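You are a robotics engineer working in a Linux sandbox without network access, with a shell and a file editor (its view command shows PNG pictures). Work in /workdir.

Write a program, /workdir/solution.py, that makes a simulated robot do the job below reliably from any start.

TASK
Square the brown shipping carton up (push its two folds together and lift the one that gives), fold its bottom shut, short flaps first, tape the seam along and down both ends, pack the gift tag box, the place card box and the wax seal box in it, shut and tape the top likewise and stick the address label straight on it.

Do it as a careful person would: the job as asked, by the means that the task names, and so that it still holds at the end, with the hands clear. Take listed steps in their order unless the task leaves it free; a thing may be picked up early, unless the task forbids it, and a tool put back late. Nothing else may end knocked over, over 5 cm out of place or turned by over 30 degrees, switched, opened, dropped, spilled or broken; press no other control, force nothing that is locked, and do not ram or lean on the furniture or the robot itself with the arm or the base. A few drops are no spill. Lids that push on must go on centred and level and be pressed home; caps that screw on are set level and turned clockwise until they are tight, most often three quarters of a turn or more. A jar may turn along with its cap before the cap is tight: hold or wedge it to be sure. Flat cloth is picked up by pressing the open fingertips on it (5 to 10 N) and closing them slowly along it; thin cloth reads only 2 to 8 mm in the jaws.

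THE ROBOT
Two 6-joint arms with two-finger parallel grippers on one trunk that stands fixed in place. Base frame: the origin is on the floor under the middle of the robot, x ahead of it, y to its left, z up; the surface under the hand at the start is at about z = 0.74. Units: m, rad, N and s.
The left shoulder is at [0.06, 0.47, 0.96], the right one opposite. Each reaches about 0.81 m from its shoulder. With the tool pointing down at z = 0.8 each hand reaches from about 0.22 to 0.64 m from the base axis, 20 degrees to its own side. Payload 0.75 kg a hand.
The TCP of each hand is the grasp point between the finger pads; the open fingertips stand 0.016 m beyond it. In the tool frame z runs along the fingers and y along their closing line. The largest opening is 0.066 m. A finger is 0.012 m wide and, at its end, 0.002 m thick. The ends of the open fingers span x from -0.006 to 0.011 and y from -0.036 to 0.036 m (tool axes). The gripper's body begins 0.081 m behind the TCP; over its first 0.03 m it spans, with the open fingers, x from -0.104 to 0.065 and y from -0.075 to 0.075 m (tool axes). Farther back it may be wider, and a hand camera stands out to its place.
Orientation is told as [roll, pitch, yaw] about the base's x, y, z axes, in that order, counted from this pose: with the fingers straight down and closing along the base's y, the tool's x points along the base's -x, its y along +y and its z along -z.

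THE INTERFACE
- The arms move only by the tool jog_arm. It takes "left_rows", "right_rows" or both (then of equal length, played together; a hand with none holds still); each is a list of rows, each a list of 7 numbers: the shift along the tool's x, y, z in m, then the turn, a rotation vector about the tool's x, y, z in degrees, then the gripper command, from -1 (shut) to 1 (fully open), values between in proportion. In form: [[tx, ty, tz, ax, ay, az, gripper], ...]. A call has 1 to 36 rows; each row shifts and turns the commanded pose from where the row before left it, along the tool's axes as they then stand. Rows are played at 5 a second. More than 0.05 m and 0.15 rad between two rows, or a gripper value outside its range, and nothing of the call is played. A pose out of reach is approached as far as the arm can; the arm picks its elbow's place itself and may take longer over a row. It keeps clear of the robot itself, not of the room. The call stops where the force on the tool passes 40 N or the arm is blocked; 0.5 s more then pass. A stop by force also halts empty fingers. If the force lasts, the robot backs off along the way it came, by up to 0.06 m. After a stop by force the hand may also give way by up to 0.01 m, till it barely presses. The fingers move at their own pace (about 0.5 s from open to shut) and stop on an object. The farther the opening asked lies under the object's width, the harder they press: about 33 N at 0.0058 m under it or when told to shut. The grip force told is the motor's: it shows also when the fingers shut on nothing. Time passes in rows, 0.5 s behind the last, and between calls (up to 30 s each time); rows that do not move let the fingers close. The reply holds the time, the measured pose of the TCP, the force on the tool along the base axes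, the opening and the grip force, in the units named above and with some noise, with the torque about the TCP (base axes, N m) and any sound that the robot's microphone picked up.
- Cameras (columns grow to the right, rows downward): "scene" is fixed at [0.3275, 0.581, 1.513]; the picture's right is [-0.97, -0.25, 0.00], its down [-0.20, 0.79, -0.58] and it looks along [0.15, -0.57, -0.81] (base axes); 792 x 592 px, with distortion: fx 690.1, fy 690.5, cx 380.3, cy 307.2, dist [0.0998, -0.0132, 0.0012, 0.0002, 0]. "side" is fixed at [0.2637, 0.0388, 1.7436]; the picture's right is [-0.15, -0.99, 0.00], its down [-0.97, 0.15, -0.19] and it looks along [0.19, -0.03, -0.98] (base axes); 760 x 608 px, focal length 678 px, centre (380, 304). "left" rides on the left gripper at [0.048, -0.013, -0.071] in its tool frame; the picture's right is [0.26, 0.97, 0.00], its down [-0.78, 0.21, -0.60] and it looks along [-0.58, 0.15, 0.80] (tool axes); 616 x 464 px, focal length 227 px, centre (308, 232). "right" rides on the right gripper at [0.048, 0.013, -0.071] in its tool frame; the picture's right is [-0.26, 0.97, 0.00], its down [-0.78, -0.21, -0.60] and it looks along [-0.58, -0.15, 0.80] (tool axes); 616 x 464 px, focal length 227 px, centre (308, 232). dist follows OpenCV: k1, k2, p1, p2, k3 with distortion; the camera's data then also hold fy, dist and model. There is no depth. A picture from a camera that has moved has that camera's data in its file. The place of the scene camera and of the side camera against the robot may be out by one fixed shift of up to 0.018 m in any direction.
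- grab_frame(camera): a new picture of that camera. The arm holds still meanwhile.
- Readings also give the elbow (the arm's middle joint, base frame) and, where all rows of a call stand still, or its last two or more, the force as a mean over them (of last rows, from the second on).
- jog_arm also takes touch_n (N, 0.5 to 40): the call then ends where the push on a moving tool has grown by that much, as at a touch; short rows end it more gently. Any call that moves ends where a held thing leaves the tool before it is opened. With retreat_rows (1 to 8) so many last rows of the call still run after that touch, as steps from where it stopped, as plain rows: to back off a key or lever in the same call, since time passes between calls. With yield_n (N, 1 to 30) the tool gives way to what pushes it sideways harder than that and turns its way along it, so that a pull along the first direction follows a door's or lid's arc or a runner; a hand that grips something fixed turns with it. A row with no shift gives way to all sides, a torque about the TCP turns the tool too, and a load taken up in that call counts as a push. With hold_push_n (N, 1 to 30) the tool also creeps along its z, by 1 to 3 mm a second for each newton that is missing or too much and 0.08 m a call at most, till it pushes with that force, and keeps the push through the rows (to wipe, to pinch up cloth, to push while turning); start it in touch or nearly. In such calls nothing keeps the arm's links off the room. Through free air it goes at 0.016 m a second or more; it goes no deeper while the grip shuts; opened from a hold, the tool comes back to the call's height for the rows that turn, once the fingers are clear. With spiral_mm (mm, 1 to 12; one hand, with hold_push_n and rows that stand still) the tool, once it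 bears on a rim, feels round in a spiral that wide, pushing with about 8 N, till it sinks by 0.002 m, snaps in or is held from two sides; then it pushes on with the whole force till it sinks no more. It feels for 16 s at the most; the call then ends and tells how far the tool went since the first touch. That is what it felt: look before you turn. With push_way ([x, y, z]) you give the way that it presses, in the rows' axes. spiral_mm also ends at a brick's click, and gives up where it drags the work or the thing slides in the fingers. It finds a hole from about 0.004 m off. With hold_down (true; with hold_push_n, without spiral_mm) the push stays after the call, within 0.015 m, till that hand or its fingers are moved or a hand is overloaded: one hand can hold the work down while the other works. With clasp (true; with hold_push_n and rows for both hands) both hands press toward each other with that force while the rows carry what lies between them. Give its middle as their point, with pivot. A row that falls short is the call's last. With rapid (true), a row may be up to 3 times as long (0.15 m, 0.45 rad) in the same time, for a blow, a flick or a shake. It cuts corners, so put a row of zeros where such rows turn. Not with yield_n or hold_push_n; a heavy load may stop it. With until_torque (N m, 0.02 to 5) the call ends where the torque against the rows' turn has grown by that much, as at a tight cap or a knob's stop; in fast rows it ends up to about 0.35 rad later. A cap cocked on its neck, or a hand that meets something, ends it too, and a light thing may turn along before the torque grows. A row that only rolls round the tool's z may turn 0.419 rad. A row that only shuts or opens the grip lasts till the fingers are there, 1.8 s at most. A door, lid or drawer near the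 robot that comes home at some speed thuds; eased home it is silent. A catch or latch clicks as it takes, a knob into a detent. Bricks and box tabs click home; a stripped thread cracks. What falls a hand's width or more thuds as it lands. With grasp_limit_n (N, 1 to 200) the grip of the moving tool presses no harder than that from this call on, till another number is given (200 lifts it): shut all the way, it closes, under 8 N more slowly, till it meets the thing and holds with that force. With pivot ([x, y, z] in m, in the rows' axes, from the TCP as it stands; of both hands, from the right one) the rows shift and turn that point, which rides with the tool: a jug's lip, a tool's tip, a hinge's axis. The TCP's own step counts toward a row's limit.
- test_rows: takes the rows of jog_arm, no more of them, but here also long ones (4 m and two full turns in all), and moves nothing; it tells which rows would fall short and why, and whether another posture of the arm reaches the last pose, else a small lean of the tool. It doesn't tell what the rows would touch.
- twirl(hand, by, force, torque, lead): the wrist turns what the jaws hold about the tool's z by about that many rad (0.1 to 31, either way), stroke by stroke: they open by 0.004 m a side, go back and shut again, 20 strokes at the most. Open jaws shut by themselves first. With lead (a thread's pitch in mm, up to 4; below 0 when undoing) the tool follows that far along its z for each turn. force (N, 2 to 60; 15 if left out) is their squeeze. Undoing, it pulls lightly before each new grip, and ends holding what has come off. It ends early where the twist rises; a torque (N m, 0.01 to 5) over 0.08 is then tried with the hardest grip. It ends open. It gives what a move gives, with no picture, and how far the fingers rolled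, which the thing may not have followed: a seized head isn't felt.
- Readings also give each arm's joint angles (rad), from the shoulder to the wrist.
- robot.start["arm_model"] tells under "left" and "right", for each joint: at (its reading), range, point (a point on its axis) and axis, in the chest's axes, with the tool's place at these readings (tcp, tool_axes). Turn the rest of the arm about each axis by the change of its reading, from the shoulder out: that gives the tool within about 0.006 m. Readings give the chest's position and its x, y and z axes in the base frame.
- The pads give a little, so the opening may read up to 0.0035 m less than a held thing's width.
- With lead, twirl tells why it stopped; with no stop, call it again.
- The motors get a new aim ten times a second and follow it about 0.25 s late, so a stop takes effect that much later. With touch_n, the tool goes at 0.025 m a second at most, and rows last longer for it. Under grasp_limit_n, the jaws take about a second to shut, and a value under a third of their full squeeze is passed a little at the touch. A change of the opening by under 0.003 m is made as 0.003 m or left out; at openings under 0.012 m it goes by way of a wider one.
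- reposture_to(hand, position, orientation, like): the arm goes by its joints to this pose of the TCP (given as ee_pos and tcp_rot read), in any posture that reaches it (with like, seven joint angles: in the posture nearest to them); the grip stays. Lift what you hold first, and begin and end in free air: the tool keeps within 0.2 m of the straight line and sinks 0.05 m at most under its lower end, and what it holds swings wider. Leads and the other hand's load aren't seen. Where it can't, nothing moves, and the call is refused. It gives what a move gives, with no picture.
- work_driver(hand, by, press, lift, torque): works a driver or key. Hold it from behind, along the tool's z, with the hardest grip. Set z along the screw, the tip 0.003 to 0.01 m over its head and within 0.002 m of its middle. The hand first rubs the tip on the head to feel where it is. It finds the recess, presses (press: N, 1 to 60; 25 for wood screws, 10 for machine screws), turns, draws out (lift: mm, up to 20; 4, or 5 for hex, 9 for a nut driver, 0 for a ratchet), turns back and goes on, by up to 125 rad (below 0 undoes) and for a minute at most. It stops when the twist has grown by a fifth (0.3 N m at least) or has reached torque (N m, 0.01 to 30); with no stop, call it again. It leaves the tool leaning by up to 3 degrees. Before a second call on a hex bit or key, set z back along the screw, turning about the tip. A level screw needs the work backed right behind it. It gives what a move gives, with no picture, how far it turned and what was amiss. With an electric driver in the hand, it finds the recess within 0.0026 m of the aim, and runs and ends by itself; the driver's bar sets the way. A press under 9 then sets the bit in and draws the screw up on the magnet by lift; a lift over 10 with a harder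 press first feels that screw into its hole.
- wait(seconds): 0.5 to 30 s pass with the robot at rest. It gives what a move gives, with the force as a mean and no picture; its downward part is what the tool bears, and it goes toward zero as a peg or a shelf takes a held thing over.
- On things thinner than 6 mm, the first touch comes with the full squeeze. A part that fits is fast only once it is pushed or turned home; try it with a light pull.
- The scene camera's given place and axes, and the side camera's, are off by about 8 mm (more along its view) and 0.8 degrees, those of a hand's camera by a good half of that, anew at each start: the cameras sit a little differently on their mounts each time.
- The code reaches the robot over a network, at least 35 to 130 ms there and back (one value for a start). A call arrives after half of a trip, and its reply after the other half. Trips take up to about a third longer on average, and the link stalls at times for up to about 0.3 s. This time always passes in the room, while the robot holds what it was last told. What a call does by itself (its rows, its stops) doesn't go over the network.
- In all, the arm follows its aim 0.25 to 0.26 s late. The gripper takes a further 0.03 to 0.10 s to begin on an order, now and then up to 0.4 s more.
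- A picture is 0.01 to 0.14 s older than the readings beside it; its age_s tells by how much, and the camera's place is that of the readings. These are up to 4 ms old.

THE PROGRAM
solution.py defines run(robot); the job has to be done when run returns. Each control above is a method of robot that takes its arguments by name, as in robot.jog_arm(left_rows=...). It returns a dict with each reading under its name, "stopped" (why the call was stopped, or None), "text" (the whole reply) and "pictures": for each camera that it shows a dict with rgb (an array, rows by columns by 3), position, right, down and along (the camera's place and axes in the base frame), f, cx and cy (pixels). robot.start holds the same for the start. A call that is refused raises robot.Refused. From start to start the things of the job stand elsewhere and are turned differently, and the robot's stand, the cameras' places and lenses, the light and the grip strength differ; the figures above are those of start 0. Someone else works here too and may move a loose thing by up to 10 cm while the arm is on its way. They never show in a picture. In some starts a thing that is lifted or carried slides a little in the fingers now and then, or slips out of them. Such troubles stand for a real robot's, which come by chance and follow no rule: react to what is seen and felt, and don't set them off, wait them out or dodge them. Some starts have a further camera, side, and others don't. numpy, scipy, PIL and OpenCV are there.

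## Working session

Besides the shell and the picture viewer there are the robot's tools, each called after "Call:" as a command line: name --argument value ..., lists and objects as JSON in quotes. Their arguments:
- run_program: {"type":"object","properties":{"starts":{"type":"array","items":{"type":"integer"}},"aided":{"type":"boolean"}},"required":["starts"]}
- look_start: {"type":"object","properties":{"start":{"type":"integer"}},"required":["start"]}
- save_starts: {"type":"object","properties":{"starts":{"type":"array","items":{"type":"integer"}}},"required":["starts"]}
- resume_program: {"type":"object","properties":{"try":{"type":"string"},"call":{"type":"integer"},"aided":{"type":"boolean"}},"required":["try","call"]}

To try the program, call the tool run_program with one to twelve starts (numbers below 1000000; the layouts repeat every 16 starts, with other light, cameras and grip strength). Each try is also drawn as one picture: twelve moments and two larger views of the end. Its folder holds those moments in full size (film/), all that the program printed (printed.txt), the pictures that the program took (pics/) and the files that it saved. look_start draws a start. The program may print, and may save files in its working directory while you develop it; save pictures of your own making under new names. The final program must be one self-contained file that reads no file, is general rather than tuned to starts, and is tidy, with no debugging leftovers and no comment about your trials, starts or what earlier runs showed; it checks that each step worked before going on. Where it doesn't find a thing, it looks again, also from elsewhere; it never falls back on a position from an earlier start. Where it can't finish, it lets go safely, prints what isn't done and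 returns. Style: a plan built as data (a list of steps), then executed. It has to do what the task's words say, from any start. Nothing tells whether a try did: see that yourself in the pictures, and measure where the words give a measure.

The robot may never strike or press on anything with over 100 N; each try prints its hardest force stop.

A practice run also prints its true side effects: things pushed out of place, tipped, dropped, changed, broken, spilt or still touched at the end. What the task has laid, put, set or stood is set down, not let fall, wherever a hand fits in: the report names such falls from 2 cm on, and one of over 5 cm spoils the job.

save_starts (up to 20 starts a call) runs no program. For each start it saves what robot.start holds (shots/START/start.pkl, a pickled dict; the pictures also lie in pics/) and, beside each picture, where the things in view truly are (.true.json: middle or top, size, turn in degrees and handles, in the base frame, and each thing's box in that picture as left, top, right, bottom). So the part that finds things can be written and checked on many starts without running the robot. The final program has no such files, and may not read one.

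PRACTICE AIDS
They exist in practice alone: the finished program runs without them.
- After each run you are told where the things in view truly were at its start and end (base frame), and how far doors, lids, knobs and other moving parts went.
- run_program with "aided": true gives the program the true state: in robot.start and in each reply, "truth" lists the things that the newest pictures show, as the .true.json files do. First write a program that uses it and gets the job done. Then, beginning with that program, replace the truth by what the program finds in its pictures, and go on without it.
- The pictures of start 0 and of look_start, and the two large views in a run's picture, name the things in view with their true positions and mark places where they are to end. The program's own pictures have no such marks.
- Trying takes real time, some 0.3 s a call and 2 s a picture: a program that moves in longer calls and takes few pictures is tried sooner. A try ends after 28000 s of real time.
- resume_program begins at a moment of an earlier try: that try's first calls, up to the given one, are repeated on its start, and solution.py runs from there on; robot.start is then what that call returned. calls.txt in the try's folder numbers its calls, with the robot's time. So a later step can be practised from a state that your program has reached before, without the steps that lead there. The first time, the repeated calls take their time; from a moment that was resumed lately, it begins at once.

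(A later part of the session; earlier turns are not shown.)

```bash
cd /workdir; cat src/f_cell.py; cat src/g_site.py; cat src/e_shapes.py
```

```text
# ---------------------------------------------------------------- getting about

FAINT, SEEN, SURE = 0.25, 0.42, 0.68                    # shares of an outline that hint at a thing, show it, and leave no doubt


def slant(toward, degrees):
    """The direction that leans so far from straight down."""
    return np.asarray(toward) * np.sin(rad(degrees)) - EZ * np.cos(rad(degrees))


def outward(arm, point):
    """The level direction from an arm's shoulder to a point."""
    return unit((point - shoulder(arm.hand)) * (1, 1, 0))


def pressing(point, normal, R, finger=0.0):
    """The pose in which the shut fingertips, or the one so far along y, just touch a face at that point."""
    return tips_at(point + normal * (np.abs(normal @ R)[:2] @ (0.005, 0.0015 if finger else 0.003)) - finger * R[:, 1], R)


def backed(pose, by):
    """The pose drawn back along the fingers."""
    return pose + -by * pose.R[:, 2]


def eased(path):
    """The poses without their pushes."""
    return [pose.pushing(np.zeros(3)) for pose in path]


def joint_route(start, end, first, last):
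    """A route of the joints on which the arm is raised so far at first and at last. Rows can't take the wrist through its
    straight pose, so the middle leg is a hop over that, or else has no length."""
    a, b = start - first * np.eye(6)[1], end - last * np.eye(6)[1]
    crossing = a[4] * b[4] < 0
    middle, hop = a + (a[4] / (a[4] - b[4]) if crossing else 0.5) * (b - a), 0.15 * crossing * np.sign(a[4]) * np.eye(6)[4]
    return [start, a, middle + hop, middle - hop, b, end]


GUN_HOLD = tips_at(vec(-0.072, -0.0276, -0.0155), aim(slant(EX, 42), -EX))


def straightened(hold):
    """The hold on the gun with its handle flat between the pads, as it comes to lie once its weight is off them."""
    return Pose(hold.p * (1, 0, 1) + GUN_HOLD.p * EY, rot(rotvec(hold.R @ GUN_HOLD.R.T) * EY) @ GUN_HOLD.R)


class Way:
    """Of several paths of poses for an arm, the one that it follows with the most ease, and its posture at the start."""

    def __init__(self, arm, paths, obstacles=(), enough=0.3, postures=2):
        self.arm, self.path, self.q, self.ease, self.choice = arm, None, None, -np.inf, None
        for k, path in enumerate(paths):
            for q in arm.postures(path[0], arm.aim)[:postures]:
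                track = arm.trace(path, q)
                if track is None:
                    continue
                ease = min(enough, *arm.ease(np.array(track))) - 0.003 * np.abs(q - arm.aim).sum() - 0.04 * k / len(paths)
                if obstacles and ease > self.ease:
                    ease += 20 * min(0, *(clearance(arm_blocks(arm, q), obstacles) - 0.008 for q in track))
                if ease > self.ease:
                    self.path, self.q, self.ease, self.choice = path, q, ease, k


class Cell(Rig):
    """The rig, and what is known of the things on the table."""

    def __init__(self, robot):
        super().__init__(robot)
        self.things, self.homes, self.doubted, self.taped = {}, {}, set(), []

    @property
    def carton(self):
        return self.things["carton"]

    @property
    def edge(self):
        """Where the table begins, a little before the mat."""
        return self.mat[0] - 0.235

    @property
    def table(self):
        return [span((self.edge - 0.02, 1), (-1, 1), (0.5, TABLE))]

    def obstacles(self, *but):
        """The blocks of the robot's body, the leaflet behind the mat and the things that lie about, but for those named."""
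        x, y, _ = self.mat
        but += (self.left.carried, self.right.carried)
        blocks = placed(Pose((self.left.error[6:9] + self.right.error[6:9]) / 2), BODY) + [span((x + 0.245, x + 0.5), (y - 0.25, y + 0.25), (0.7, 1.0))]
        return blocks + [block for name, thing in self.things.items() if name not in but for block in thing.blocks()]

    def travel(self, goals):
        """Goes through free air to joint readings ({arm: q}), with the arms raised on the way as far as is needed."""
        fixed = self.obstacles() + self.table

        def room(qs):
            left, right = (arm_blocks(arm, qs.get(arm, arm.aim)) for arm in (self.left, self.right))
            moving = (left if self.left in goals else []) + (right if self.right in goals else [])
            return min(clearance(moving, fixed), clearance(left, right))

        def least_room(routes):
            return min(room({arm: route[k] + (route[k + 1] - route[k]) * t for arm, route in routes.items()})
                       for k, count in enumerate((3, 6, 1, 6, 3)) for t in (np.arange(count) + 0.5) / count)

        need, tried = min(0.03, room({}), room(goals)) - 0.003, []
        for raised in ((0, 0), (0, 0.2), (0.2, 0), (0.2, 0.2), (0.2, 0.45), (0.45, 0.2), (0.45, 0.45), (0.7, 0.7)):
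            routes = {arm: joint_route(arm.aim, q, *raised) for arm, q in goals.items()}
            tried.append((least_room(routes), routes))
            if tried[-1][0] >= need:
                break
        least, routes = max(tried, key=lambda t: t[0])
        if least < min(0, need) - 0.01:
            raise Trouble("there is no clear way for the arms")
        hopping = [arm for arm, route in routes.items() if route[2][4] != route[3][4]]
        if hopping:
            self.swing({arm: route[1:3] for arm, route in routes.items()})
        for arm in hopping:
            self.sync(arm, routes[arm][3])
        self.swing({arm: route[4:] if hopping else [route[1], route[2], route[4], route[5]] for arm, route in routes.items()})

    def begin(self, *ways):
        """Takes the arms to the start of their ways and on to the second pose, where they settle."""
        if any(way.path is None for way in ways):
            raise Trouble("the work is out of reach")
        self.travel({way.arm: way.q for way in ways})
        self.move({way.arm: way.path[1] for way in ways})
        self.settle(*(way.arm for way in ways))

    def approach(self, name, *ways):
        """Begins the ways to a thing, looks at it once more, and shifts them to where it is now."""
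        known = self.things[name]
        self.begin(*ways)
        thing, support = self.spot(self.views(), [known])
        distance, turn = known.level.gap(thing.level)
        if support >= SEEN:
            self.things[name] = thing
        if support < SEEN or distance > 0.015 or turn > 0.15:
            self.move({way.arm: way.path[0] for way in ways})
            raise Trouble(f"the {name} is not where it was")
        for way in ways:
            way.path = [(thing.level @ known.level.inv() @ pose).pushing(pose.push) for pose in way.path]

    def watch(self, middle, spread=0.0, back=0.25):
        """Takes the hands, clear over everything, to where their cameras see a place, or one to either side of it."""
        goals = {}
        for arm in self.arms.values():
            place, foot = middle + arm.side * spread * EY, shoulder(arm.hand) * (1, 1, 0)
            toward = outward(arm, place)
            out = (place - foot) @ toward - back
            height = TABLE + (0.39 if arm.carried else 0.31)
            pose = tips_at(foot + np.clip(out, 0.24, 0.42) * toward + height * EZ, aim(slant(toward, 24), -toward))
            goals[arm] = arm.postures(pose, vec(0, 0, 0, 0, 1.3, 0))[0] if out < 0.55 else parked(arm)
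        self.travel(goals)
        for arm in goals:
            if arm.adrift:
                self.sync(arm, arm.aim)

    def views(self, *names):
        """New pictures, of all cameras if none is named, in which the arms are marked."""
        solids = corners([(pose, half + 0.003) for arm in self.arms.values() for pose, half in arm_blocks(arm, arm.q)])
        views = [self.look(name) for name in names or (*self.fixed, *SIDE)]
        for view in views:
            view.hide(solids)
        return views

    def screened(self, views, thing):
        """The views with the things marked that stand between their cameras and this one."""
        others = [other for name, other in self.things.items() if name not in (thing.name, "board", self.left.carried, self.right.carried)]
        return [view.behind([solid for other in others if norm(other.x[:2] - view.pose.p[:2]) < norm(thing.x[:2] - view.pose.p[:2])
                             for solid in corners(other.blocks())]) for view in views]

    def spot(self, views, guesses, within=0.13):
        """The best fit of a thing in any of the guessed states, where it was or within that distance, and its support.
        Between states whose outlines fit alike, the colours inside them decide."""
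        if guesses[0].name in self.things:
            views = self.screened(views, guesses[0])
        fits = [guess.fitted(views, WIDE) for guess in guesses]
        best = max(fits, key=lambda fit: fit[1] + 12 * coverage(views, is_carton, corners(fit[0].blocks()))) if fits[1:] else fits[0]
        if best[1] < SURE:
            x, y = guesses[0].x[:2]
            places = table_grid(np.arange(max(x - within, self.edge), min(x + within, self.mat[0] + 0.3), 0.02),
                                np.arange(max(y - within, -0.72), min(y + within, 0.72), 0.02), TABLE).reshape(-1, 3)
            best = max(best, find(views, guesses, places), key=lambda fit: fit[1])
        return best

    def locate(self, *guesses, views=None):
        """Finds a thing in one of the guessed states, looking from several places if need be."""
        name, place, best = guesses[0].name, guesses[0].level.p, (None, 0)
        for lookout in [None] * bool(views) + [(place,), (self.mat, 0.0, 0.45), (self.mat, 0.3), (place, 0.0, 0.12)]:
            if lookout:
                self.watch(*lookout)
                views = self.views()
            best = max(best, self.spot(views, guesses, 1.0), key=lambda fit: fit[1])
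            if best[1] >= SEEN + 0.1:
                break
        if best[1] < SEEN:
            raise Trouble(f"the {name} is not to be seen")
        self.things[name] = best[0]
        self.doubted.discard(name)
        return best[0]

    def known(self, name, *states):
        """A thing as it was last seen. After any trouble it is looked for anew, also in these other states."""
        return self.locate(self.things[name], *states) if name in self.doubted else self.things[name]

    def pinch(self, *arms):
        for arm in arms:
            arm.grip, arm.pinching = -1.0, True
        self.stay(arms, 3)

    def release(self, arms, opening):
        for arm in arms:
            arm.grip, arm.pinching = grip_for(opening), False
            self.carry(arm, None)
        self.stay(arms, 3, grasp_limit_n=200)

    def carry(self, arm, name, hold=Pose()):
        """Notes that an arm holds a thing, or nothing; hold is the pose of the TCP in the thing's frame."""
        kind = KINDS.get(name, NOTHING)
        arm.carried, arm.hold, arm.held = name, hold, placed(hold.inv(), kind.blocks)
        arm.load, arm.point = (kind.mass, hold.inv().p), hold.inv()(ROLLER) if kind is GUN else TIP

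    def show_gun(self):
        """Holds the gun up between the arms, with its side toward the right hand's camera."""
        ahead, side = unit(vec(1, -1, -0.5)), heading(rad(-135))
        gun = Pose((0.44, 0.12, TABLE + 0.375), np.column_stack([ahead, np.cross(side, ahead), side]))
        toward = slant(heading(rad(70)), 65)
        eye = tips_at(gun.p - 0.15 * toward, aim(toward, -EZ))
        self.travel({arm: arm.postures(pose, arm.aim)[0] for arm, pose in ((self.left, gun @ self.left.hold), (self.right, eye))})

    def check_hold(self, arm):
        """Looks how the thing that an arm carries lies in its fingers. The gun may also have pried them apart."""
        name, closing, pried = arm.carried, np.abs(arm.hold.R[:, 1]), arm.carried == "tape gun"
        if pried:
            self.show_gun()
        arm.held, spread = [], np.r_[0.006 - 0.0045 * closing, 0.012 + 0.07 * closing + 0.1 * pried * EZ]
        views, thing, support = self.views(*self.fixed, "right"), Thing(name, arm.pose @ arm.hold.inv()), FAINT
        for turn in (0, 0.25, -0.25):
            guess = Thing(name, arm.pose @ Pose(R=rot(turn * EY)) @ arm.hold.inv())
            thing, support = max((thing, support), guess.fitted(views, WIDE, spread, arm.hold.p), key=lambda fit: fit[1])
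            if support >= SEEN:
                break
        hold = thing.pose.inv() @ arm.pose
        self.carry(arm, name, straightened(hold) if pried else hold)
        if abs(arm.opening - KINDS[name].width) > 0.008:
            raise Trouble(f"the {name} is not in the fingers as it should be")

    def recover(self):
        """After trouble: lets the carton go, notes what has been lost, and draws the hands back from the work."""
        self.doubted = set(self.things)
        for arm in self.arms.values():
            if arm.pinching or (arm.carried and arm.opening < KINDS[arm.carried].width - 0.01):
                self.release([arm], 0.03)
            self.carry(arm, arm.carried, arm.hold)
            arm.push = np.zeros(3)
        for arm in sorted(self.arms.values(), key=lambda arm: not arm.carried):
            if self.things and clearance(arm_blocks(arm, arm.q), self.obstacles() + self.table) < 0.02:
                self.withdraw(arm)

    def withdraw(self, arm):
        """Draws a hand back along its fingers and up; where it can't go that way, the shoulder raises it."""
        back = backed(arm.pose, 0.04) + 0.005 * EZ
        for goal in (back, back + (0.07 * EZ - 0.02 * outward(arm, back.p))):
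            for speed in (0.08, 0.04, 0.02):
                with suppress(Trouble):
                    self.move({arm: goal}, speed)
                    break
            else:
                self.glide({arm: [(arm.aim - 0.12 * np.eye(6)[1], np.zeros(3))]}, 0.05)


def survey(cell):
    """Finds all the things. The board lies under the boxes, turned as they are."""
    views = cell.views(*cell.fixed)
    cell.watch(cell.mat, 0.25)
    views += cell.views(*SIDE)
    for name in ("tape gun", "label feeder", *BOXES):
        cell.locate(Thing(name).at(np.r_[cell.mat[:2], 0]), views=views)
    cell.locate(Carton("lying", np.r_[cell.mat[:2], -SQUARE, rad(2)]), views=views)
    boxes = np.array([cell.things[name].x for name in BOXES])
    cell.things["board"] = Thing("board").at(np.r_[boxes[:, :2].mean(0), np.angle(np.exp(4j * boxes[:, 2]).sum()) / 4])
# ---------------------------------------------------------------- where the carton should be

REACH = 0.585                                           # how far from the shoulder a wrist works well
DETOUR = 1.2                                            # what it costs to have the carton moved once more
FIELD_CORNER, FIELD_STEP = vec(0.1, -0.6, TABLE), 0.004


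def lack(margin, wanted):
    """A cost that is 0 while a margin is as wide as wanted, and 1 when it is used up."""
    return np.maximum(0, 1 - margin / wanted) ** 2


def room_field(cell):
    """On a grid over the table: how far it is to the nearest thing other than the carton."""
    x, y, z = (low + np.arange(0, size, FIELD_STEP) for low, size in zip(FIELD_CORNER, (0.7, 1.2, 0.12)))
    field = np.inf
    for pose, half in cell.obstacles("carton"):
        beside = (np.abs((table_grid(x, y, TABLE) - pose.p) @ pose.R) - half)[..., :2].max(-1)
        field = np.minimum(field, np.maximum(beside[..., None], z - pose.p[2] - half[2]))
    return field


def site_costs(cell, carton, sites, hands=(), blocks=()):
    """How badly each site (x, y, yaw) suits some work, which is told for the carton where it is: the carton has to be on
    the table, the hands ([(arm, pose)]) at ease, and all of them and the further blocks clear of the other things."""
    turns = Rotation.from_euler("z", sites[:, 2:] - carton.x[2]).as_matrix()

    def moved(points, which=slice(None)):
        return (np.reshape(points, (-1, 3)) - carton.x[:3] * (1, 1, 0)) @ turns[which].swapaxes(1, 2) + sites[which, None] * (1, 1, 0)

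    cost = lack(moved(carton.feet())[..., 0].min(1) - cell.edge, 0.015)
    for arm in {arm for arm, _ in hands}:
        poses = [pose for other, pose in hands if other is arm]
        places, axes = moved([pose.p for pose in poses]) - arm.error[6:9], turns[:, None] @ [pose.R for pose in poses]
        cost += lack(REACH - norm(places - HAND * axes[..., 2] - shoulder(arm.hand), axis=-1).max(1), 0.02)
        cost += lack(arm.ease(solutions(arm.hand, places, axes) - arm.error[:6]).max(0).min(1) - 0.1, 0.12)
    blocks = [*carton.blocks(), *blocks]
    points = np.vstack([surface(blocks, 0.02), *corners(blocks), *(pose(hand_points()) for _, pose in hands)])
    points, room, field = points[points[:, 2] < TABLE + 0.11], np.full(len(sites), -0.03), room_field(cell)
    for some in np.array_split(np.flatnonzero(cost < cost.min() + 5), 20):
        room[some] = map_coordinates(field, (moved(points, some) - FIELD_CORNER).T / FIELD_STEP, order=0, mode="nearest").min(0)
    return cost + lack(room, 0.02) + 2 * lack(room, 0.007)


def best_site(cell, carton, needs, wishes=()):
    """The carton at the best site, and how much better that is than where it is. The needs, and the wishes of later
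    work, are functions that give the costs of sites."""
    axes = np.arange(cell.edge + 0.04, 0.6, 0.014), np.arange(-0.2, 0.26, 0.014), rad(np.arange(-105, -54, 5))
    sites = np.vstack([np.stack(np.meshgrid(*axes), -1).reshape(-1, 3), carton.x[:3]])
    costs = 2 * norm(sites[:, :2] - carton.x[:2], axis=1) + 0.5 * np.abs(wrap(sites[:, 2] - carton.x[2]))
    costs += sum(need(cell, carton, sites) for need in needs) + sum(np.minimum(DETOUR, wish(cell, carton, sites)) for wish in wishes)
    return carton.at(sites[costs.argmin()]), costs[-1] - costs.min()


def holding(*hands):
    """The need to keep these holds ((arm, pose)) on the carton."""
    return lambda cell, carton, sites: site_costs(cell, carton, sites, hands)


def slide(cell, arms, carton, site, lead=0.0, speed=0.05):
    """The hands, as they hold the carton, take it over the table to a site."""
    distance, turn = carton.level.gap(site.level)
    steps = np.linspace(0, 1, int(max(distance / 0.02, turn / 0.1)) + 2)[1:]
    paths = {arm: [carton.level.toward(site.level, t) @ carton.level.inv() @ arm.goal for t in steps] for arm in arms}
    cell.move({arm: [pose.pushing(arm.push + lead * unit(path[-1].p - arm.goal.p)) for pose in path] for arm, path in paths.items()}, speed)
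    cell.things["carton"] = site


def flap_holds(cell, carton):
    """For each hand that is to slide the open carton, the poses in which it may pinch a short flap by its free edge."""
    if carton.stance == "lying":
        up = carton.level.R @ vec(np.cos(carton.shear), 0, np.sin(carton.shear))
        point = carton.pose((-LENGTH / 2 - 0.001, 0.026 - HEIGHT / 2 - FLAP, 0.001)) + 0.105 * up
        return {cell.right: [tips_at(point, aim(carton.w * np.cos(rad(lean)) - up * np.sin(rad(lean)), roll * up))
                             for lean in (48, 38, 56) for roll in (-1, 1)]}
    flaps = {arm: carton.hinge(2 + arm.side) @ Pose(R=rot(carton.flaps[2 + arm.side] * EY)) for arm in (cell.left, cell.right)}
    return {arm: [tips_at(flap((FLAP - 0.022) * EZ), aim(carton.w * np.sin(rad(lean)) - flap.R[:, 2] * np.cos(rad(lean)), roll * carton.w))
                  for lean, roll in ((20, -1), (20, 1), (32, -1), (5, -1), (-12, -1))] for arm, flap in flaps.items()}


def bring(cell, need, *wishes):
    """If the open carton is badly placed for some work, takes it by its short flaps and slides it to a better site."""
    carton = cell.carton
    if need(cell, carton, carton.x[None, :3])[0] < 0.6 * DETOUR:
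        return carton
    holds = flap_holds(cell, carton)
    site, gain = best_site(cell, carton, [need, holding(*((arm, poses[0]) for arm, poses in holds.items()))], wishes)
    if gain < 0.6 * DETOUR:
        return carton
    ways, shift, arms = [], site.level @ carton.level.inv(), list(holds)
    for arm, poses in holds.items():
        arm.grip = grip_for(0.03)
        paths = [[backed(hold, 0.06) + 0.04 * EZ, backed(hold, 0.06), hold, shift @ hold, backed(shift @ hold, 0.05)] for hold in poses]
        ways.append(Way(arm, paths, cell.obstacles("carton") + cell.table))
    cell.approach("carton", *ways)
    cell.move({way.arm: way.path[2] for way in ways}, 0.06)
    cell.pinch(*arms)
    slide(cell, arms, cell.carton, site, 1.5)
    cell.move({arm: eased([arm.goal]) for arm in arms})
    cell.release(arms, 0.025)
    cell.move({arm: backed(arm.goal, 0.06) for arm in arms}, 0.1)
    return cell.locate(cell.carton)


# ---------------------------------------------------------------- the shapes of the arms

BODY = [span((-0.2, 0.18), (-0.6, 0.6), (0.5, 0.83))] + [span((-0.1, 0.165), (y - 0.06, y + 0.06), (0.8, 0.89)) for y in (-0.47, 0.47)]


def hand_blocks(opening):
    fingers = [span(x, sorted((k * opening / 2, k * (opening / 2 + thick))), z) for k in (-1, 1) for x, thick, z in (
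        ((-0.002, 0.009), 0.003, (0.008, 0.016)), ((-0.007, 0.014), 0.009, (-0.006, 0.008)),
        ((-0.015, 0.021), 0.017, (-0.026, -0.006)), ((-0.027, 0.033), 0.028, (-0.07, -0.026)))]
    return fingers + [span((-0.03, 0.045), (-0.075, 0.075), (-0.1, -0.07)), span((0.035, 0.062), (-0.025, 0.025), (-0.09, -0.068)),
                      span((-0.105, -0.03), (-0.022, 0.022), (-0.14, -0.095)), span((-0.035, 0.035), (-0.04, 0.04), (-0.225, -0.1))]


def hand_points():
    """Points on the outside of the hand. The fingers taper, so only the rear corners of their blocks count."""
    solids = corners(hand_blocks(0.02))
    return np.vstack([TIP] + [solid[::2] for solid in solids[:8]] + solids[8:] + [(a[::2] + a[1::2]) / 2 for a in solids[8:]])


def arm_blocks(arm, q):
    """The hand with what it holds, the forearm and the upper arm at these joint readings."""
    points, axes, tcp = chain(arm.hand, q + arm.error[:6])
    links = [(Pose((a + b) / 2, aim(b - a, axes[1])), vec(0.032, 0.03, norm(b - a) / 2)) for a, b in (points[2:4], points[1:3])]
    return placed(Pose(arm.error[6:9]), placed(tcp, hand_blocks(0.034 + 0.032 * arm.grip) + arm.held) + links)


def clearance(some, others):
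    """A lower bound on the distance between two lists of blocks; below 0 where they overlap."""
    (pa, Ra, ha), (pb, Rb, hb) = ((np.array([p.p for p, _ in blocks]), np.array([p.R.T for p, _ in blocks]),
                                   np.array([half for _, half in blocks])) for blocks in (some, others))
    Ra, Rb = np.broadcast_arrays(Ra[:, None], Rb[None])
    crossed = np.cross(Ra[:, :, :, None], Rb[:, :, None]).reshape(*Ra.shape[:2], 9, 3)
    length = norm(crossed, axis=-1, keepdims=True)
    axes = np.concatenate([Ra, Rb, np.where(length > 1e-3, crossed / (length + 1e-12), EZ)], 2)
    reach = ((np.abs(axes @ Ra.swapaxes(2, 3)) * ha[:, None, None]).sum(-1)
             + (np.abs(axes @ Rb.swapaxes(2, 3)) * hb[None, :, None]).sum(-1))
    return (np.abs((axes * (pb[None] - pa[:, None])[:, :, None]).sum(-1)) - reach).max(-1).min()
```

```bash
cd /workdir; cat src/i_turn.py src/j_pack.py src/k_fold.py
```

```text
# ---------------------------------------------------------------- turning the carton over

def rolling_hold(carton, lean=25):
    """In the lying carton's frame: the pose in which the left hand pinches the upper of the flaps toward the robot."""
    point = vec(WIDTH * np.cos(carton.shear) - 0.018, 0.026 - HEIGHT / 2 - FLAP, WIDTH * np.sin(carton.shear) + CARD / 2)
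    return tips_at(point, aim(heading(rad(90 - lean)), -EX))


def rolled(carton):
    """The carton as it stands when it has been rolled away from the robot, and the point that it rolls on."""
    stance, end = ("upturned", HEIGHT / 2 + FLAP) if carton.stance == "lying" else ("upright", HEIGHT / 2 + CARD)
    middle = carton.level((WIDTH / 2 * np.cos(carton.shear), end + CARD + WIDTH / 2, 0))
    return Carton(stance, np.r_[middle[:2], carton.x[2:4]]), vec(0, end, -CARD)


def rolling_path(carton, site, hold):
    pivot, start, end = rolled(carton)[1], carton.pose @ hold, site.pose @ hold
    path = [backed(start, 0.045) + 0.08 * EZ, backed(start, 0.045), start]
    for angle in range(6, 91, 6):
        t = np.clip((angle - 12) / 60, 0, 1)
        R = carton.level.toward(site.level, t).R @ rot(-rad(angle) * EX)
        path.append(Pose(carton.pose(pivot) * (1 - t) + site.pose(pivot) * t - R @ pivot, R) @ hold)
    return path + [backed(end, 0.05)]


def rolling_hands(cell, carton):
    """The left hand's poses as it begins to roll the lying carton."""
    path = rolling_path(carton, rolled(carton)[0], rolling_hold(carton))
    return [(cell.left, path[k]) for k in (1, 2, 5)]


def roll_up(cell, stance):
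    """The left hand takes the lying carton by a flap, and rolls it onto its far end at a site that suits the work to come."""
    arm, carton = cell.left, cell.carton
    if carton.stance != stance:
        carton = cell.known("carton", rolled(carton)[0])
    if carton.stance == stance:
        return
    standing = rolled(carton)[0]
    work = [packing_costs] * (stance == "upright") + [closing_costs, taping_costs]
    site = best_site(cell, standing, [holding((arm, standing.pose @ rolling_hold(carton))), work[0]], work[1:])[0]
    arm.grip = 0.2
    way = Way(arm, [rolling_path(carton, site, rolling_hold(carton, lean)) for lean in (25, 33, 15, 41)], cell.obstacles("carton"))
    cell.approach("carton", way)
    cell.move({arm: way.path[2]}, 0.08)
    cell.pinch(arm)
    cell.move({arm: way.path[3:-1]}, 0.1)
    cell.release([arm], 0.04)
    cell.move({arm: way.path[-1]}, 0.1)
    cell.things["carton"] = site
    if cell.locate(site, carton).stance != stance:
        raise Trouble("the carton has not stayed standing")


def tipped(carton):
    """The upturned carton as it lies when it has been tipped away from the robot."""
    middle = carton.level((WIDTH / 2 * np.cos(carton.shear), WIDTH / 2 + CARD + FLAP + HEIGHT / 2, 0))
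    return Carton("tipped", np.r_[middle[:2], carton.x[2], np.pi - carton.shear])


def tipping_path(carton, site, arm):
    """The shut fingertips press on an end wall, at its upper near corner, and go round the carton's far foot, which they
    draw over the table so that the carton comes to lie at the site."""
    first = carton.level @ Pose((WIDTH / 2 + CARD) * EY)
    last = site.level @ tipped(carton).level.inv() @ first

    def at(angle, force=0.0, off=0.0):
        foot = first.toward(last, np.clip((angle - 8) / 52, 0, 1)) @ Pose(R=rot(-rad(angle) * EX))
        point, inward = foot((-arm.side * (END + off) - 0.057 / np.tan(carton.shear), 0.015 - WIDTH, 0.15)), arm.side * foot.R[:, 0]
        return tips_at(point, aim(slant(inward, 80), foot.R[:, 1])).pushing(force * inward)

    return ([at(0, off=0.04) + 0.09 * EZ, at(0, off=0.02), at(0)] + [at(angle, 8) for angle in range(0, 91, 5)]
            + [at(90), at(90, off=0.025), at(90, off=0.04) + 0.1 * EZ])


def tip_over(cell):
    """Both hands clasp the taped carton by its ends and tip it onto its far wall."""
    carton, arms = cell.carton, (cell.left, cell.right)
    if carton.stance == "upturned":
        carton = cell.known("carton", tipped(carton))
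    if carton.stance == "tipped":
        return
    lying = tipped(carton)
    hands = [(arm, pose) for arm in arms for pose in tipping_path(carton, lying, arm)[-10::4]]
    site = best_site(cell, lying, [holding(*hands, *rolling_hands(cell, lying))])[0]
    cell.left.grip = cell.right.grip = -1.0
    ways = [Way(arm, [tipping_path(carton, site, arm)]) for arm in arms]
    cell.approach("carton", *ways)
    for first, last, speed in ((2, 4, 0.04), (4, -2, 0.08), (-2, None, 0.15)):
        cell.move({way.arm: way.path[first:last] for way in ways}, speed)
    carton, cell.things["carton"] = cell.carton, site
    if cell.locate(site, carton).stance != "tipped":
        raise Trouble("the carton has not tipped over")


# ---------------------------------------------------------------- taking things and packing the boxes

FLOOR = TABLE + 0.0065                                  # of the upright carton
SLOTS = dict(zip(BOXES, ((0.056, 18), (-0.054, -18), (0.0, 0))))        # where along the carton, and how far the hand rolls
TURNS_ASIDE = (0, -45, 45, -80, 80)


def lowest(blocks):
    return np.vstack(corners(blocks))[:, 2].min()


def rising_path(cell, arm, low, turn=0):
    """From a pose on the table to over the carton's height, drawing in toward the shoulder or so many degrees aside of it."""
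    top, inward = np.vstack(corners(cell.carton.blocks()))[:, 2].max() + 0.04 - TABLE, rot(rad(turn) * EZ) @ -outward(arm, low.p)
    return [low] + [low + (height * EZ + 0.4 * (height - 0.04) * inward) for height in np.linspace(0.04, max(0.18, top), 6)]


def grasp_path(cell, arm, thing, hold, lean):
    """From where the hand's camera sees a thing down to a grasp, and up again. The hand leans by a rotation vector, told
    in the thing's frame. The gun is so long that it is looked at from farther back and above."""
    upright = thing.pose @ hold
    low = tips_at(upright(TIP), rot(thing.pose.R @ lean) @ upright.R)
    path = rising_path(cell, arm, low)
    first, look = path[3], path[1]
    if thing.name == "tape gun":
        first = look = backed(tips_at(path[2](TIP), aim(low.R[:, 2] - 0.5 * EZ, low.R[:, 0])), 0.09)
    return [first, look, low + 0.035 * EZ, low, path[-1]]


def take(cell, arm, name, options, opening, force):
    """Grasps a thing by the best of these (hold, lean) and lifts it clear of the others."""
    thing, arm.grip = cell.known(name), grip_for(opening)
    way = Way(arm, [grasp_path(cell, arm, thing, *option) for option in options], cell.obstacles(name, "board"), 0.17)
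    cell.approach(name, way)
    cell.move({arm: way.path[2]})
    cell.settle(arm)
    cell.move({arm: way.path[3]}, 0.08)
    cell.grip(arm, 0, 6, grasp_limit_n=force)
    if abs(arm.opening - KINDS[name].width) > 0.008:
        cell.release([arm], opening)
        raise Trouble(f"the fingers have missed the {name}")
    place = cell.things[name].level
    if name not in cell.homes or place.gap(cell.homes[name])[0] > 0.04:
        cell.homes[name] = place
    arm.grasp = options[way.choice][0]
    arm.lifted = cell.homes[name] @ place.inv() @ way.path[3] @ arm.grasp.inv()
    cell.carry(arm, name, arm.grasp)
    paths = [rising_path(cell, arm, way.path[3], turn)[1:] for turn in TURNS_ASIDE]
    cell.move({arm: Way(arm, paths, cell.obstacles("board"), 0.15, 1).path or paths[0]}, 0.12)


def put_back(cell, arm):
    """Sets what an arm carries down where it was first taken, or a little aside if something else has come too near."""
    with suppress(Trouble):
        cell.check_hold(arm)
    name, paths = arm.carried, []
    shifts = [np.zeros(3)] + [0.013 * heading(a) for a in rad(np.arange(0, 360, 45))]
    for shift, share in product(shifts, (1, 0.5, 0)):
        down = (arm.lifted @ arm.grasp.toward(arm.hold, share)) + shift
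        down += (lowest(cell.things[name].blocks()) - lowest(placed(down, arm.held))) * EZ
        paths += [rising_path(cell, arm, down, turn)[::-1] for turn in TURNS_ASIDE]
    way = Way(arm, paths, cell.obstacles("board"), 0.2)
    cell.begin(way)
    cell.move({arm: way.path[2:-1]}, 0.12)
    cell.move({arm: way.path[-1].pushing(-10 * arm.load[0] * EZ)}, 0.05)
    laid, arm.push = arm.pose @ arm.hold.inv(), np.zeros(3)
    cell.things[name] = cell.things[name].at(np.r_[laid.p[:2], np.arctan2(laid.R[1, 0], laid.R[0, 0])])
    cell.release([arm], arm.opening + 0.022)
    cell.move({arm: way.path[-2:0:-1]}, 0.12)


def box_hold(name):
    """The hold on a box that has the fingertips 0.042 m beyond the carton's middle when the box lies near its far wall."""
    half = KINDS[name].blocks[0][1]
    return tips_at(vec(0, half[1] - 0.025, half[2] - 0.012), aim(slant(EY, 26), -EY))


def packing_path(carton, name, held):
    """From over the open carton down to a box's slot, with the held blocks just on the floor."""
    (along, roll), half = SLOTS[name], KINDS[name].blocks[0][1]

    def at(along, roll, height):
        box = carton.level @ Pose((along, 0.067 - half[1], 0.03), rot(-rad(roll) * EY))
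        hand = box @ box_hold(name)
        shift = np.clip(box.p - hand(held[0][0].p), -0.01, 0.01) * (1, 1, 0)
        return hand + (shift + (FLOOR + height - lowest(placed(hand, held))) * EZ)

    return [at(0, -12, 0.2), at(0, -12, 0.175), at(0, -8, 0.12), at(0.6 * along, roll, 0.06), at(along, roll, 0.03), at(along, roll, 0)]


def packing_costs(cell, carton, sites):
    paths = [packing_path(carton, name, placed(box_hold(name).inv(), KINDS[name].blocks)) for name in BOXES if name in cell.things]
    return site_costs(cell, carton, sites, [(cell.right, pose) for path in paths for pose in path[1::2]])


def seen_inside(cell, name):
    """Whether the right hand's camera shows at least 3 square centimetres of the box's colour low in the carton."""
    places = cell.carton.level(table_grid(np.arange(-0.1, 0.1, 0.002), np.arange(-0.07, 0.07, 0.002), 0.03).reshape(-1, 3))
    return np.sum(agreement(cell.views("right"), KINDS[name].patches[0][0], places) > 0.4) * 0.002 ** 2 > 0.0003


def pack(cell, name):
    """The right hand takes a box from the board and sets it down in the carton."""
    arm = cell.right
    cell.known("carton")
    if arm.carried != name:
        bring(cell, packing_costs)
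        holds = [Pose(R=rot(turn * EZ)) @ box_hold(name) for turn in (0, np.pi)]
        take(cell, arm, name, [(hold, rad(lean) * EY) for lean in (0, 12, -12) for hold in holds], 0.066, 12)
    cell.check_hold(arm)
    way = Way(arm, [packing_path(cell.carton, name, arm.held)])
    cell.approach("carton", way)
    cell.move({arm: way.path[2:4]}, 0.15)
    cell.settle(arm)
    cell.move({arm: way.path[4:]}, 0.05)
    cell.release([arm], KINDS[name].width + 0.008)
    cell.move({arm: way.path[-2:2:-1]}, 0.1)
    inside = seen_inside(cell, name)
    cell.move({arm: way.path[2::-1]}, 0.15)
    if not inside:
        raise Trouble(f"the {name} is not to be seen in the carton")
    del cell.things[name]
# ---------------------------------------------------------------- folding an end shut

def on_flap(carton, k, angle, radius, shift, R, force=0.0, off=0.0, finger=0.0):
    """The pose that pushes on a standing carton's flap, folded so far, at that distance from its crease."""
    hinge, t = carton.hinge(k), rad(angle)
    normal = hinge.R @ vec(-np.cos(t), 0, np.sin(t))
    point = hinge(radius * vec(np.sin(t), 0, np.cos(t))) + (CARD / 2 + off) * normal + shift
    return pressing(point, normal, R, finger).pushing(-force * normal)


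def flap_path(carton, k, last, radius, shift, axes, force, finger=0.0):
    """From clear above a flap onto it, and round with it to the last angle; axes(angle) gives the hand's axes."""
    first = min(deg(carton.flaps[k]), last - 20)

    def at(angle, force=0.0, off=0.0):
        return on_flap(carton, k, angle, radius, shift, axes(angle), force, off, finger)

    angles = np.linspace(first, last, int((last - first) / 12) + 2)
    return [at(first, off=0.03) + 0.04 * EZ, at(first, off=0.018)] + [at(a, force * min(1, (a - first) / 45)) for a in angles]


def short_path(carton, arm, last, across):
    inward = arm.side * carton.u
    return flap_path(carton, 2 + arm.side, last, 0.05, across * carton.w, lambda a: aim(slant(inward, 50 - a / 8), -inward), 5)


def holding_path(carton, arm):
    """One open finger presses the short flap on its side down; then the hand rights itself, a finger on each flap."""
    inward, k, where = arm.side * carton.u, 2 + arm.side, 0.046 * carton.w

    def axes(lean):
        return aim(rot(rad(10) * carton.u) @ slant(inward, lean), -carton.w)

    finger = -0.0345 * np.sign(axes(0)[:, 1] @ inward)
    path = flap_path(carton, k, 97, 0.0725, where, lambda a: axes(28), 3.5, finger)
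    path += [on_flap(carton, k, 97, 0.0725, where, axes(lean), force, 0, finger) for lean, force in ((17, 3.5), (6, 7))]
    return path + [path[-1] + 0.015 * EZ, path[-1] + (0.1 * EZ - 0.04 * outward(arm, carton.top))]


def long_flap_hold(carton, arm, k, angle, lean=65, roll=-1):
    """The pose that pinches a long flap, folded so far, by its end on the hand's side."""
    inward, flap = arm.side * carton.u, carton.hinge(k) @ Pose(R=rot(rad(angle) * EY))
    z = inward * np.sin(rad(lean)) - flap.R[:, 2] * np.cos(rad(lean))
    return tips_at(flap(0.048 * EZ) - 0.08 * inward, aim(z, roll * flap.R[:, 2]))


def pinching_way(cell, arm, k):
    """The fingers take a long flap by its end, turn it about its crease and let it come back half way."""
    carton, paths, arm.grip = cell.carton, [], grip_for(0.03)
    angles = np.linspace(min(deg(carton.flaps[k]), 50), 78, 9)
    for how in product((65, 75, 85), (-1, 1)):
        start, *poses = (long_flap_hold(carton, arm, k, angle, *how) for angle in (*angles, 68, 58, 48))
        pushing = [pose.pushing(-(3 + angle / 25) * EZ) for pose, angle in zip(poses, angles[1:])]
        paths.append([backed(start, 0.045) + 0.03 * EZ, backed(start, 0.045), start] + pushing + poses[-3:])
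    return Way(arm, paths, cell.obstacles("carton"))


def folding_costs(cell, carton, sites, holder, helper):
    """The costs of shutting an end with one hand as the holder of the short flaps."""
    hands = [(holder, pose) for pose in holding_path(carton, holder)[-3:-1]]
    hands += [(arm, pose) for arm in (holder, helper) for pose in short_path(carton, arm, 100, 0)[1::5]]
    hands += [(arm, long_flap_hold(carton, arm, k, angle)) for arm, k in ((helper, 0), (holder, 2)) for angle in (0, 78)]
    return site_costs(cell, carton, sites, hands)


def closing_costs(cell, carton, sites):
    return np.minimum(folding_costs(cell, carton, sites, cell.left, cell.right), folding_costs(cell, carton, sites, cell.right, cell.left))


def fold_states(carton):
    return [carton.folded(*angles) for angles in ((0, 57, 0, 57), (42, 88, 42, 88), (42, 88, 0, 88), (0, 0, 0, 0))]


def fold_short_flaps(cell):
    """Both hands fold the short flaps in together. They spring back half way."""
    carton = cell.known("carton", *fold_states(cell.carton))
    if carton.flaps[1::2].min() > rad(40):
        return
    carton = bring(cell, closing_costs, taping_costs)
    cell.left.grip = cell.right.grip = -1.0
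    ways = [Way(arm, [short_path(carton, arm, 100, 0)]) for arm in (cell.left, cell.right)]
    cell.approach("carton", *ways)
    cell.move({way.arm: way.path[2:] for way in ways}, 0.1)
    cell.call("wait", seconds=3)
    cell.move({way.arm: eased(way.path[:-4:-1]) + [way.path[-3] + (0.06 * EZ - 0.02 * way.arm.side * carton.u)] for way in ways}, 0.12)
    cell.things["carton"] = cell.carton.folded(0, 57, 0, 57)
    if cell.locate(*fold_states(cell.carton)[::3]).flaps[1::2].min() < rad(40):
        raise Trouble("the short flaps have not stayed folded")


def hold_short_flaps(cell, holder, helper):
    """Both hands press the short flaps down, and the holder takes both over. Returns the path by which it is to leave."""
    carton, holder.grip, helper.grip = cell.carton, 1.0, -1.0
    hold, press = Way(holder, [holding_path(carton, holder)]), Way(helper, [short_path(carton, helper, 93, -0.02)])
    cell.approach("carton", hold, press)
    cell.move({holder: hold.path[2:-4], helper: press.path[2:]}, 0.08)
    cell.move({holder: hold.path[-4:-2]}, 0.05)
    cell.move({helper: [helper.goal + 0.01 * EZ, helper.goal + (0.07 * EZ - 0.06 * helper.side * carton.u)]}, 0.1)
    return hold.path[-2:]


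def turn_long_flap(cell, way, last):
    cell.move({way.arm: way.path[2]}, 0.08)
    cell.pinch(way.arm)
    cell.move({way.arm: way.path[3:last]}, 0.1)


def fold_long_flaps(cell):
    """One hand holds the short flaps down while the other folds the near long flap over them; then it folds the far flap.
    With both flaps in their fingers, the hands slide the carton to a better site for taping if there is need."""
    carton, arms = cell.known("carton", *fold_states(cell.carton)), (cell.left, cell.right)
    holder, helper = min(arms, arms[::-1], key=lambda pair: folding_costs(cell, carton, carton.x[None, :3], *pair)[0])
    if carton.flaps[1::2].min() < rad(80) or carton.flaps[0] < rad(25):
        leaving = hold_short_flaps(cell, holder, helper)
        near = pinching_way(cell, helper, 0)
        cell.begin(near)
        turn_long_flap(cell, near, -3)
        cell.move({holder: leaving}, 0.1)
    else:
        near = pinching_way(cell, helper, 0)
        cell.approach("carton", near)
        turn_long_flap(cell, near, -3)
    cell.things["carton"] = cell.carton.folded(78, 88, deg(cell.carton.flaps[2]), 88)
    far = pinching_way(cell, holder, 2)
    cell.begin(far)
    turn_long_flap(cell, far, 5)
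    cell.move({helper: near.path[-3:], holder: far.path[5:-3]}, 0.1)
    cell.call("wait", seconds=6)
    cell.move({holder: far.path[-3:]}, 0.1)
    carton = cell.things["carton"] = cell.carton.folded(42, 88, 42, 88)
    site, gain = best_site(cell, carton, [taping_costs, holding(*((arm, arm.goal) for arm in arms))])
    if gain > 0.6:
        slide(cell, arms, carton, site, 2)
    cell.release(arms, 0.02)
    cell.move({arm: backed(arm.goal, 0.05) for arm in arms}, 0.1)
    flaps = cell.locate(cell.carton, *fold_states(cell.carton)[::2]).flaps
    if flaps[::2].min() < rad(25) or flaps[1::2].min() < rad(78):
        raise Trouble("the long flaps have not stayed over the short ones")
```

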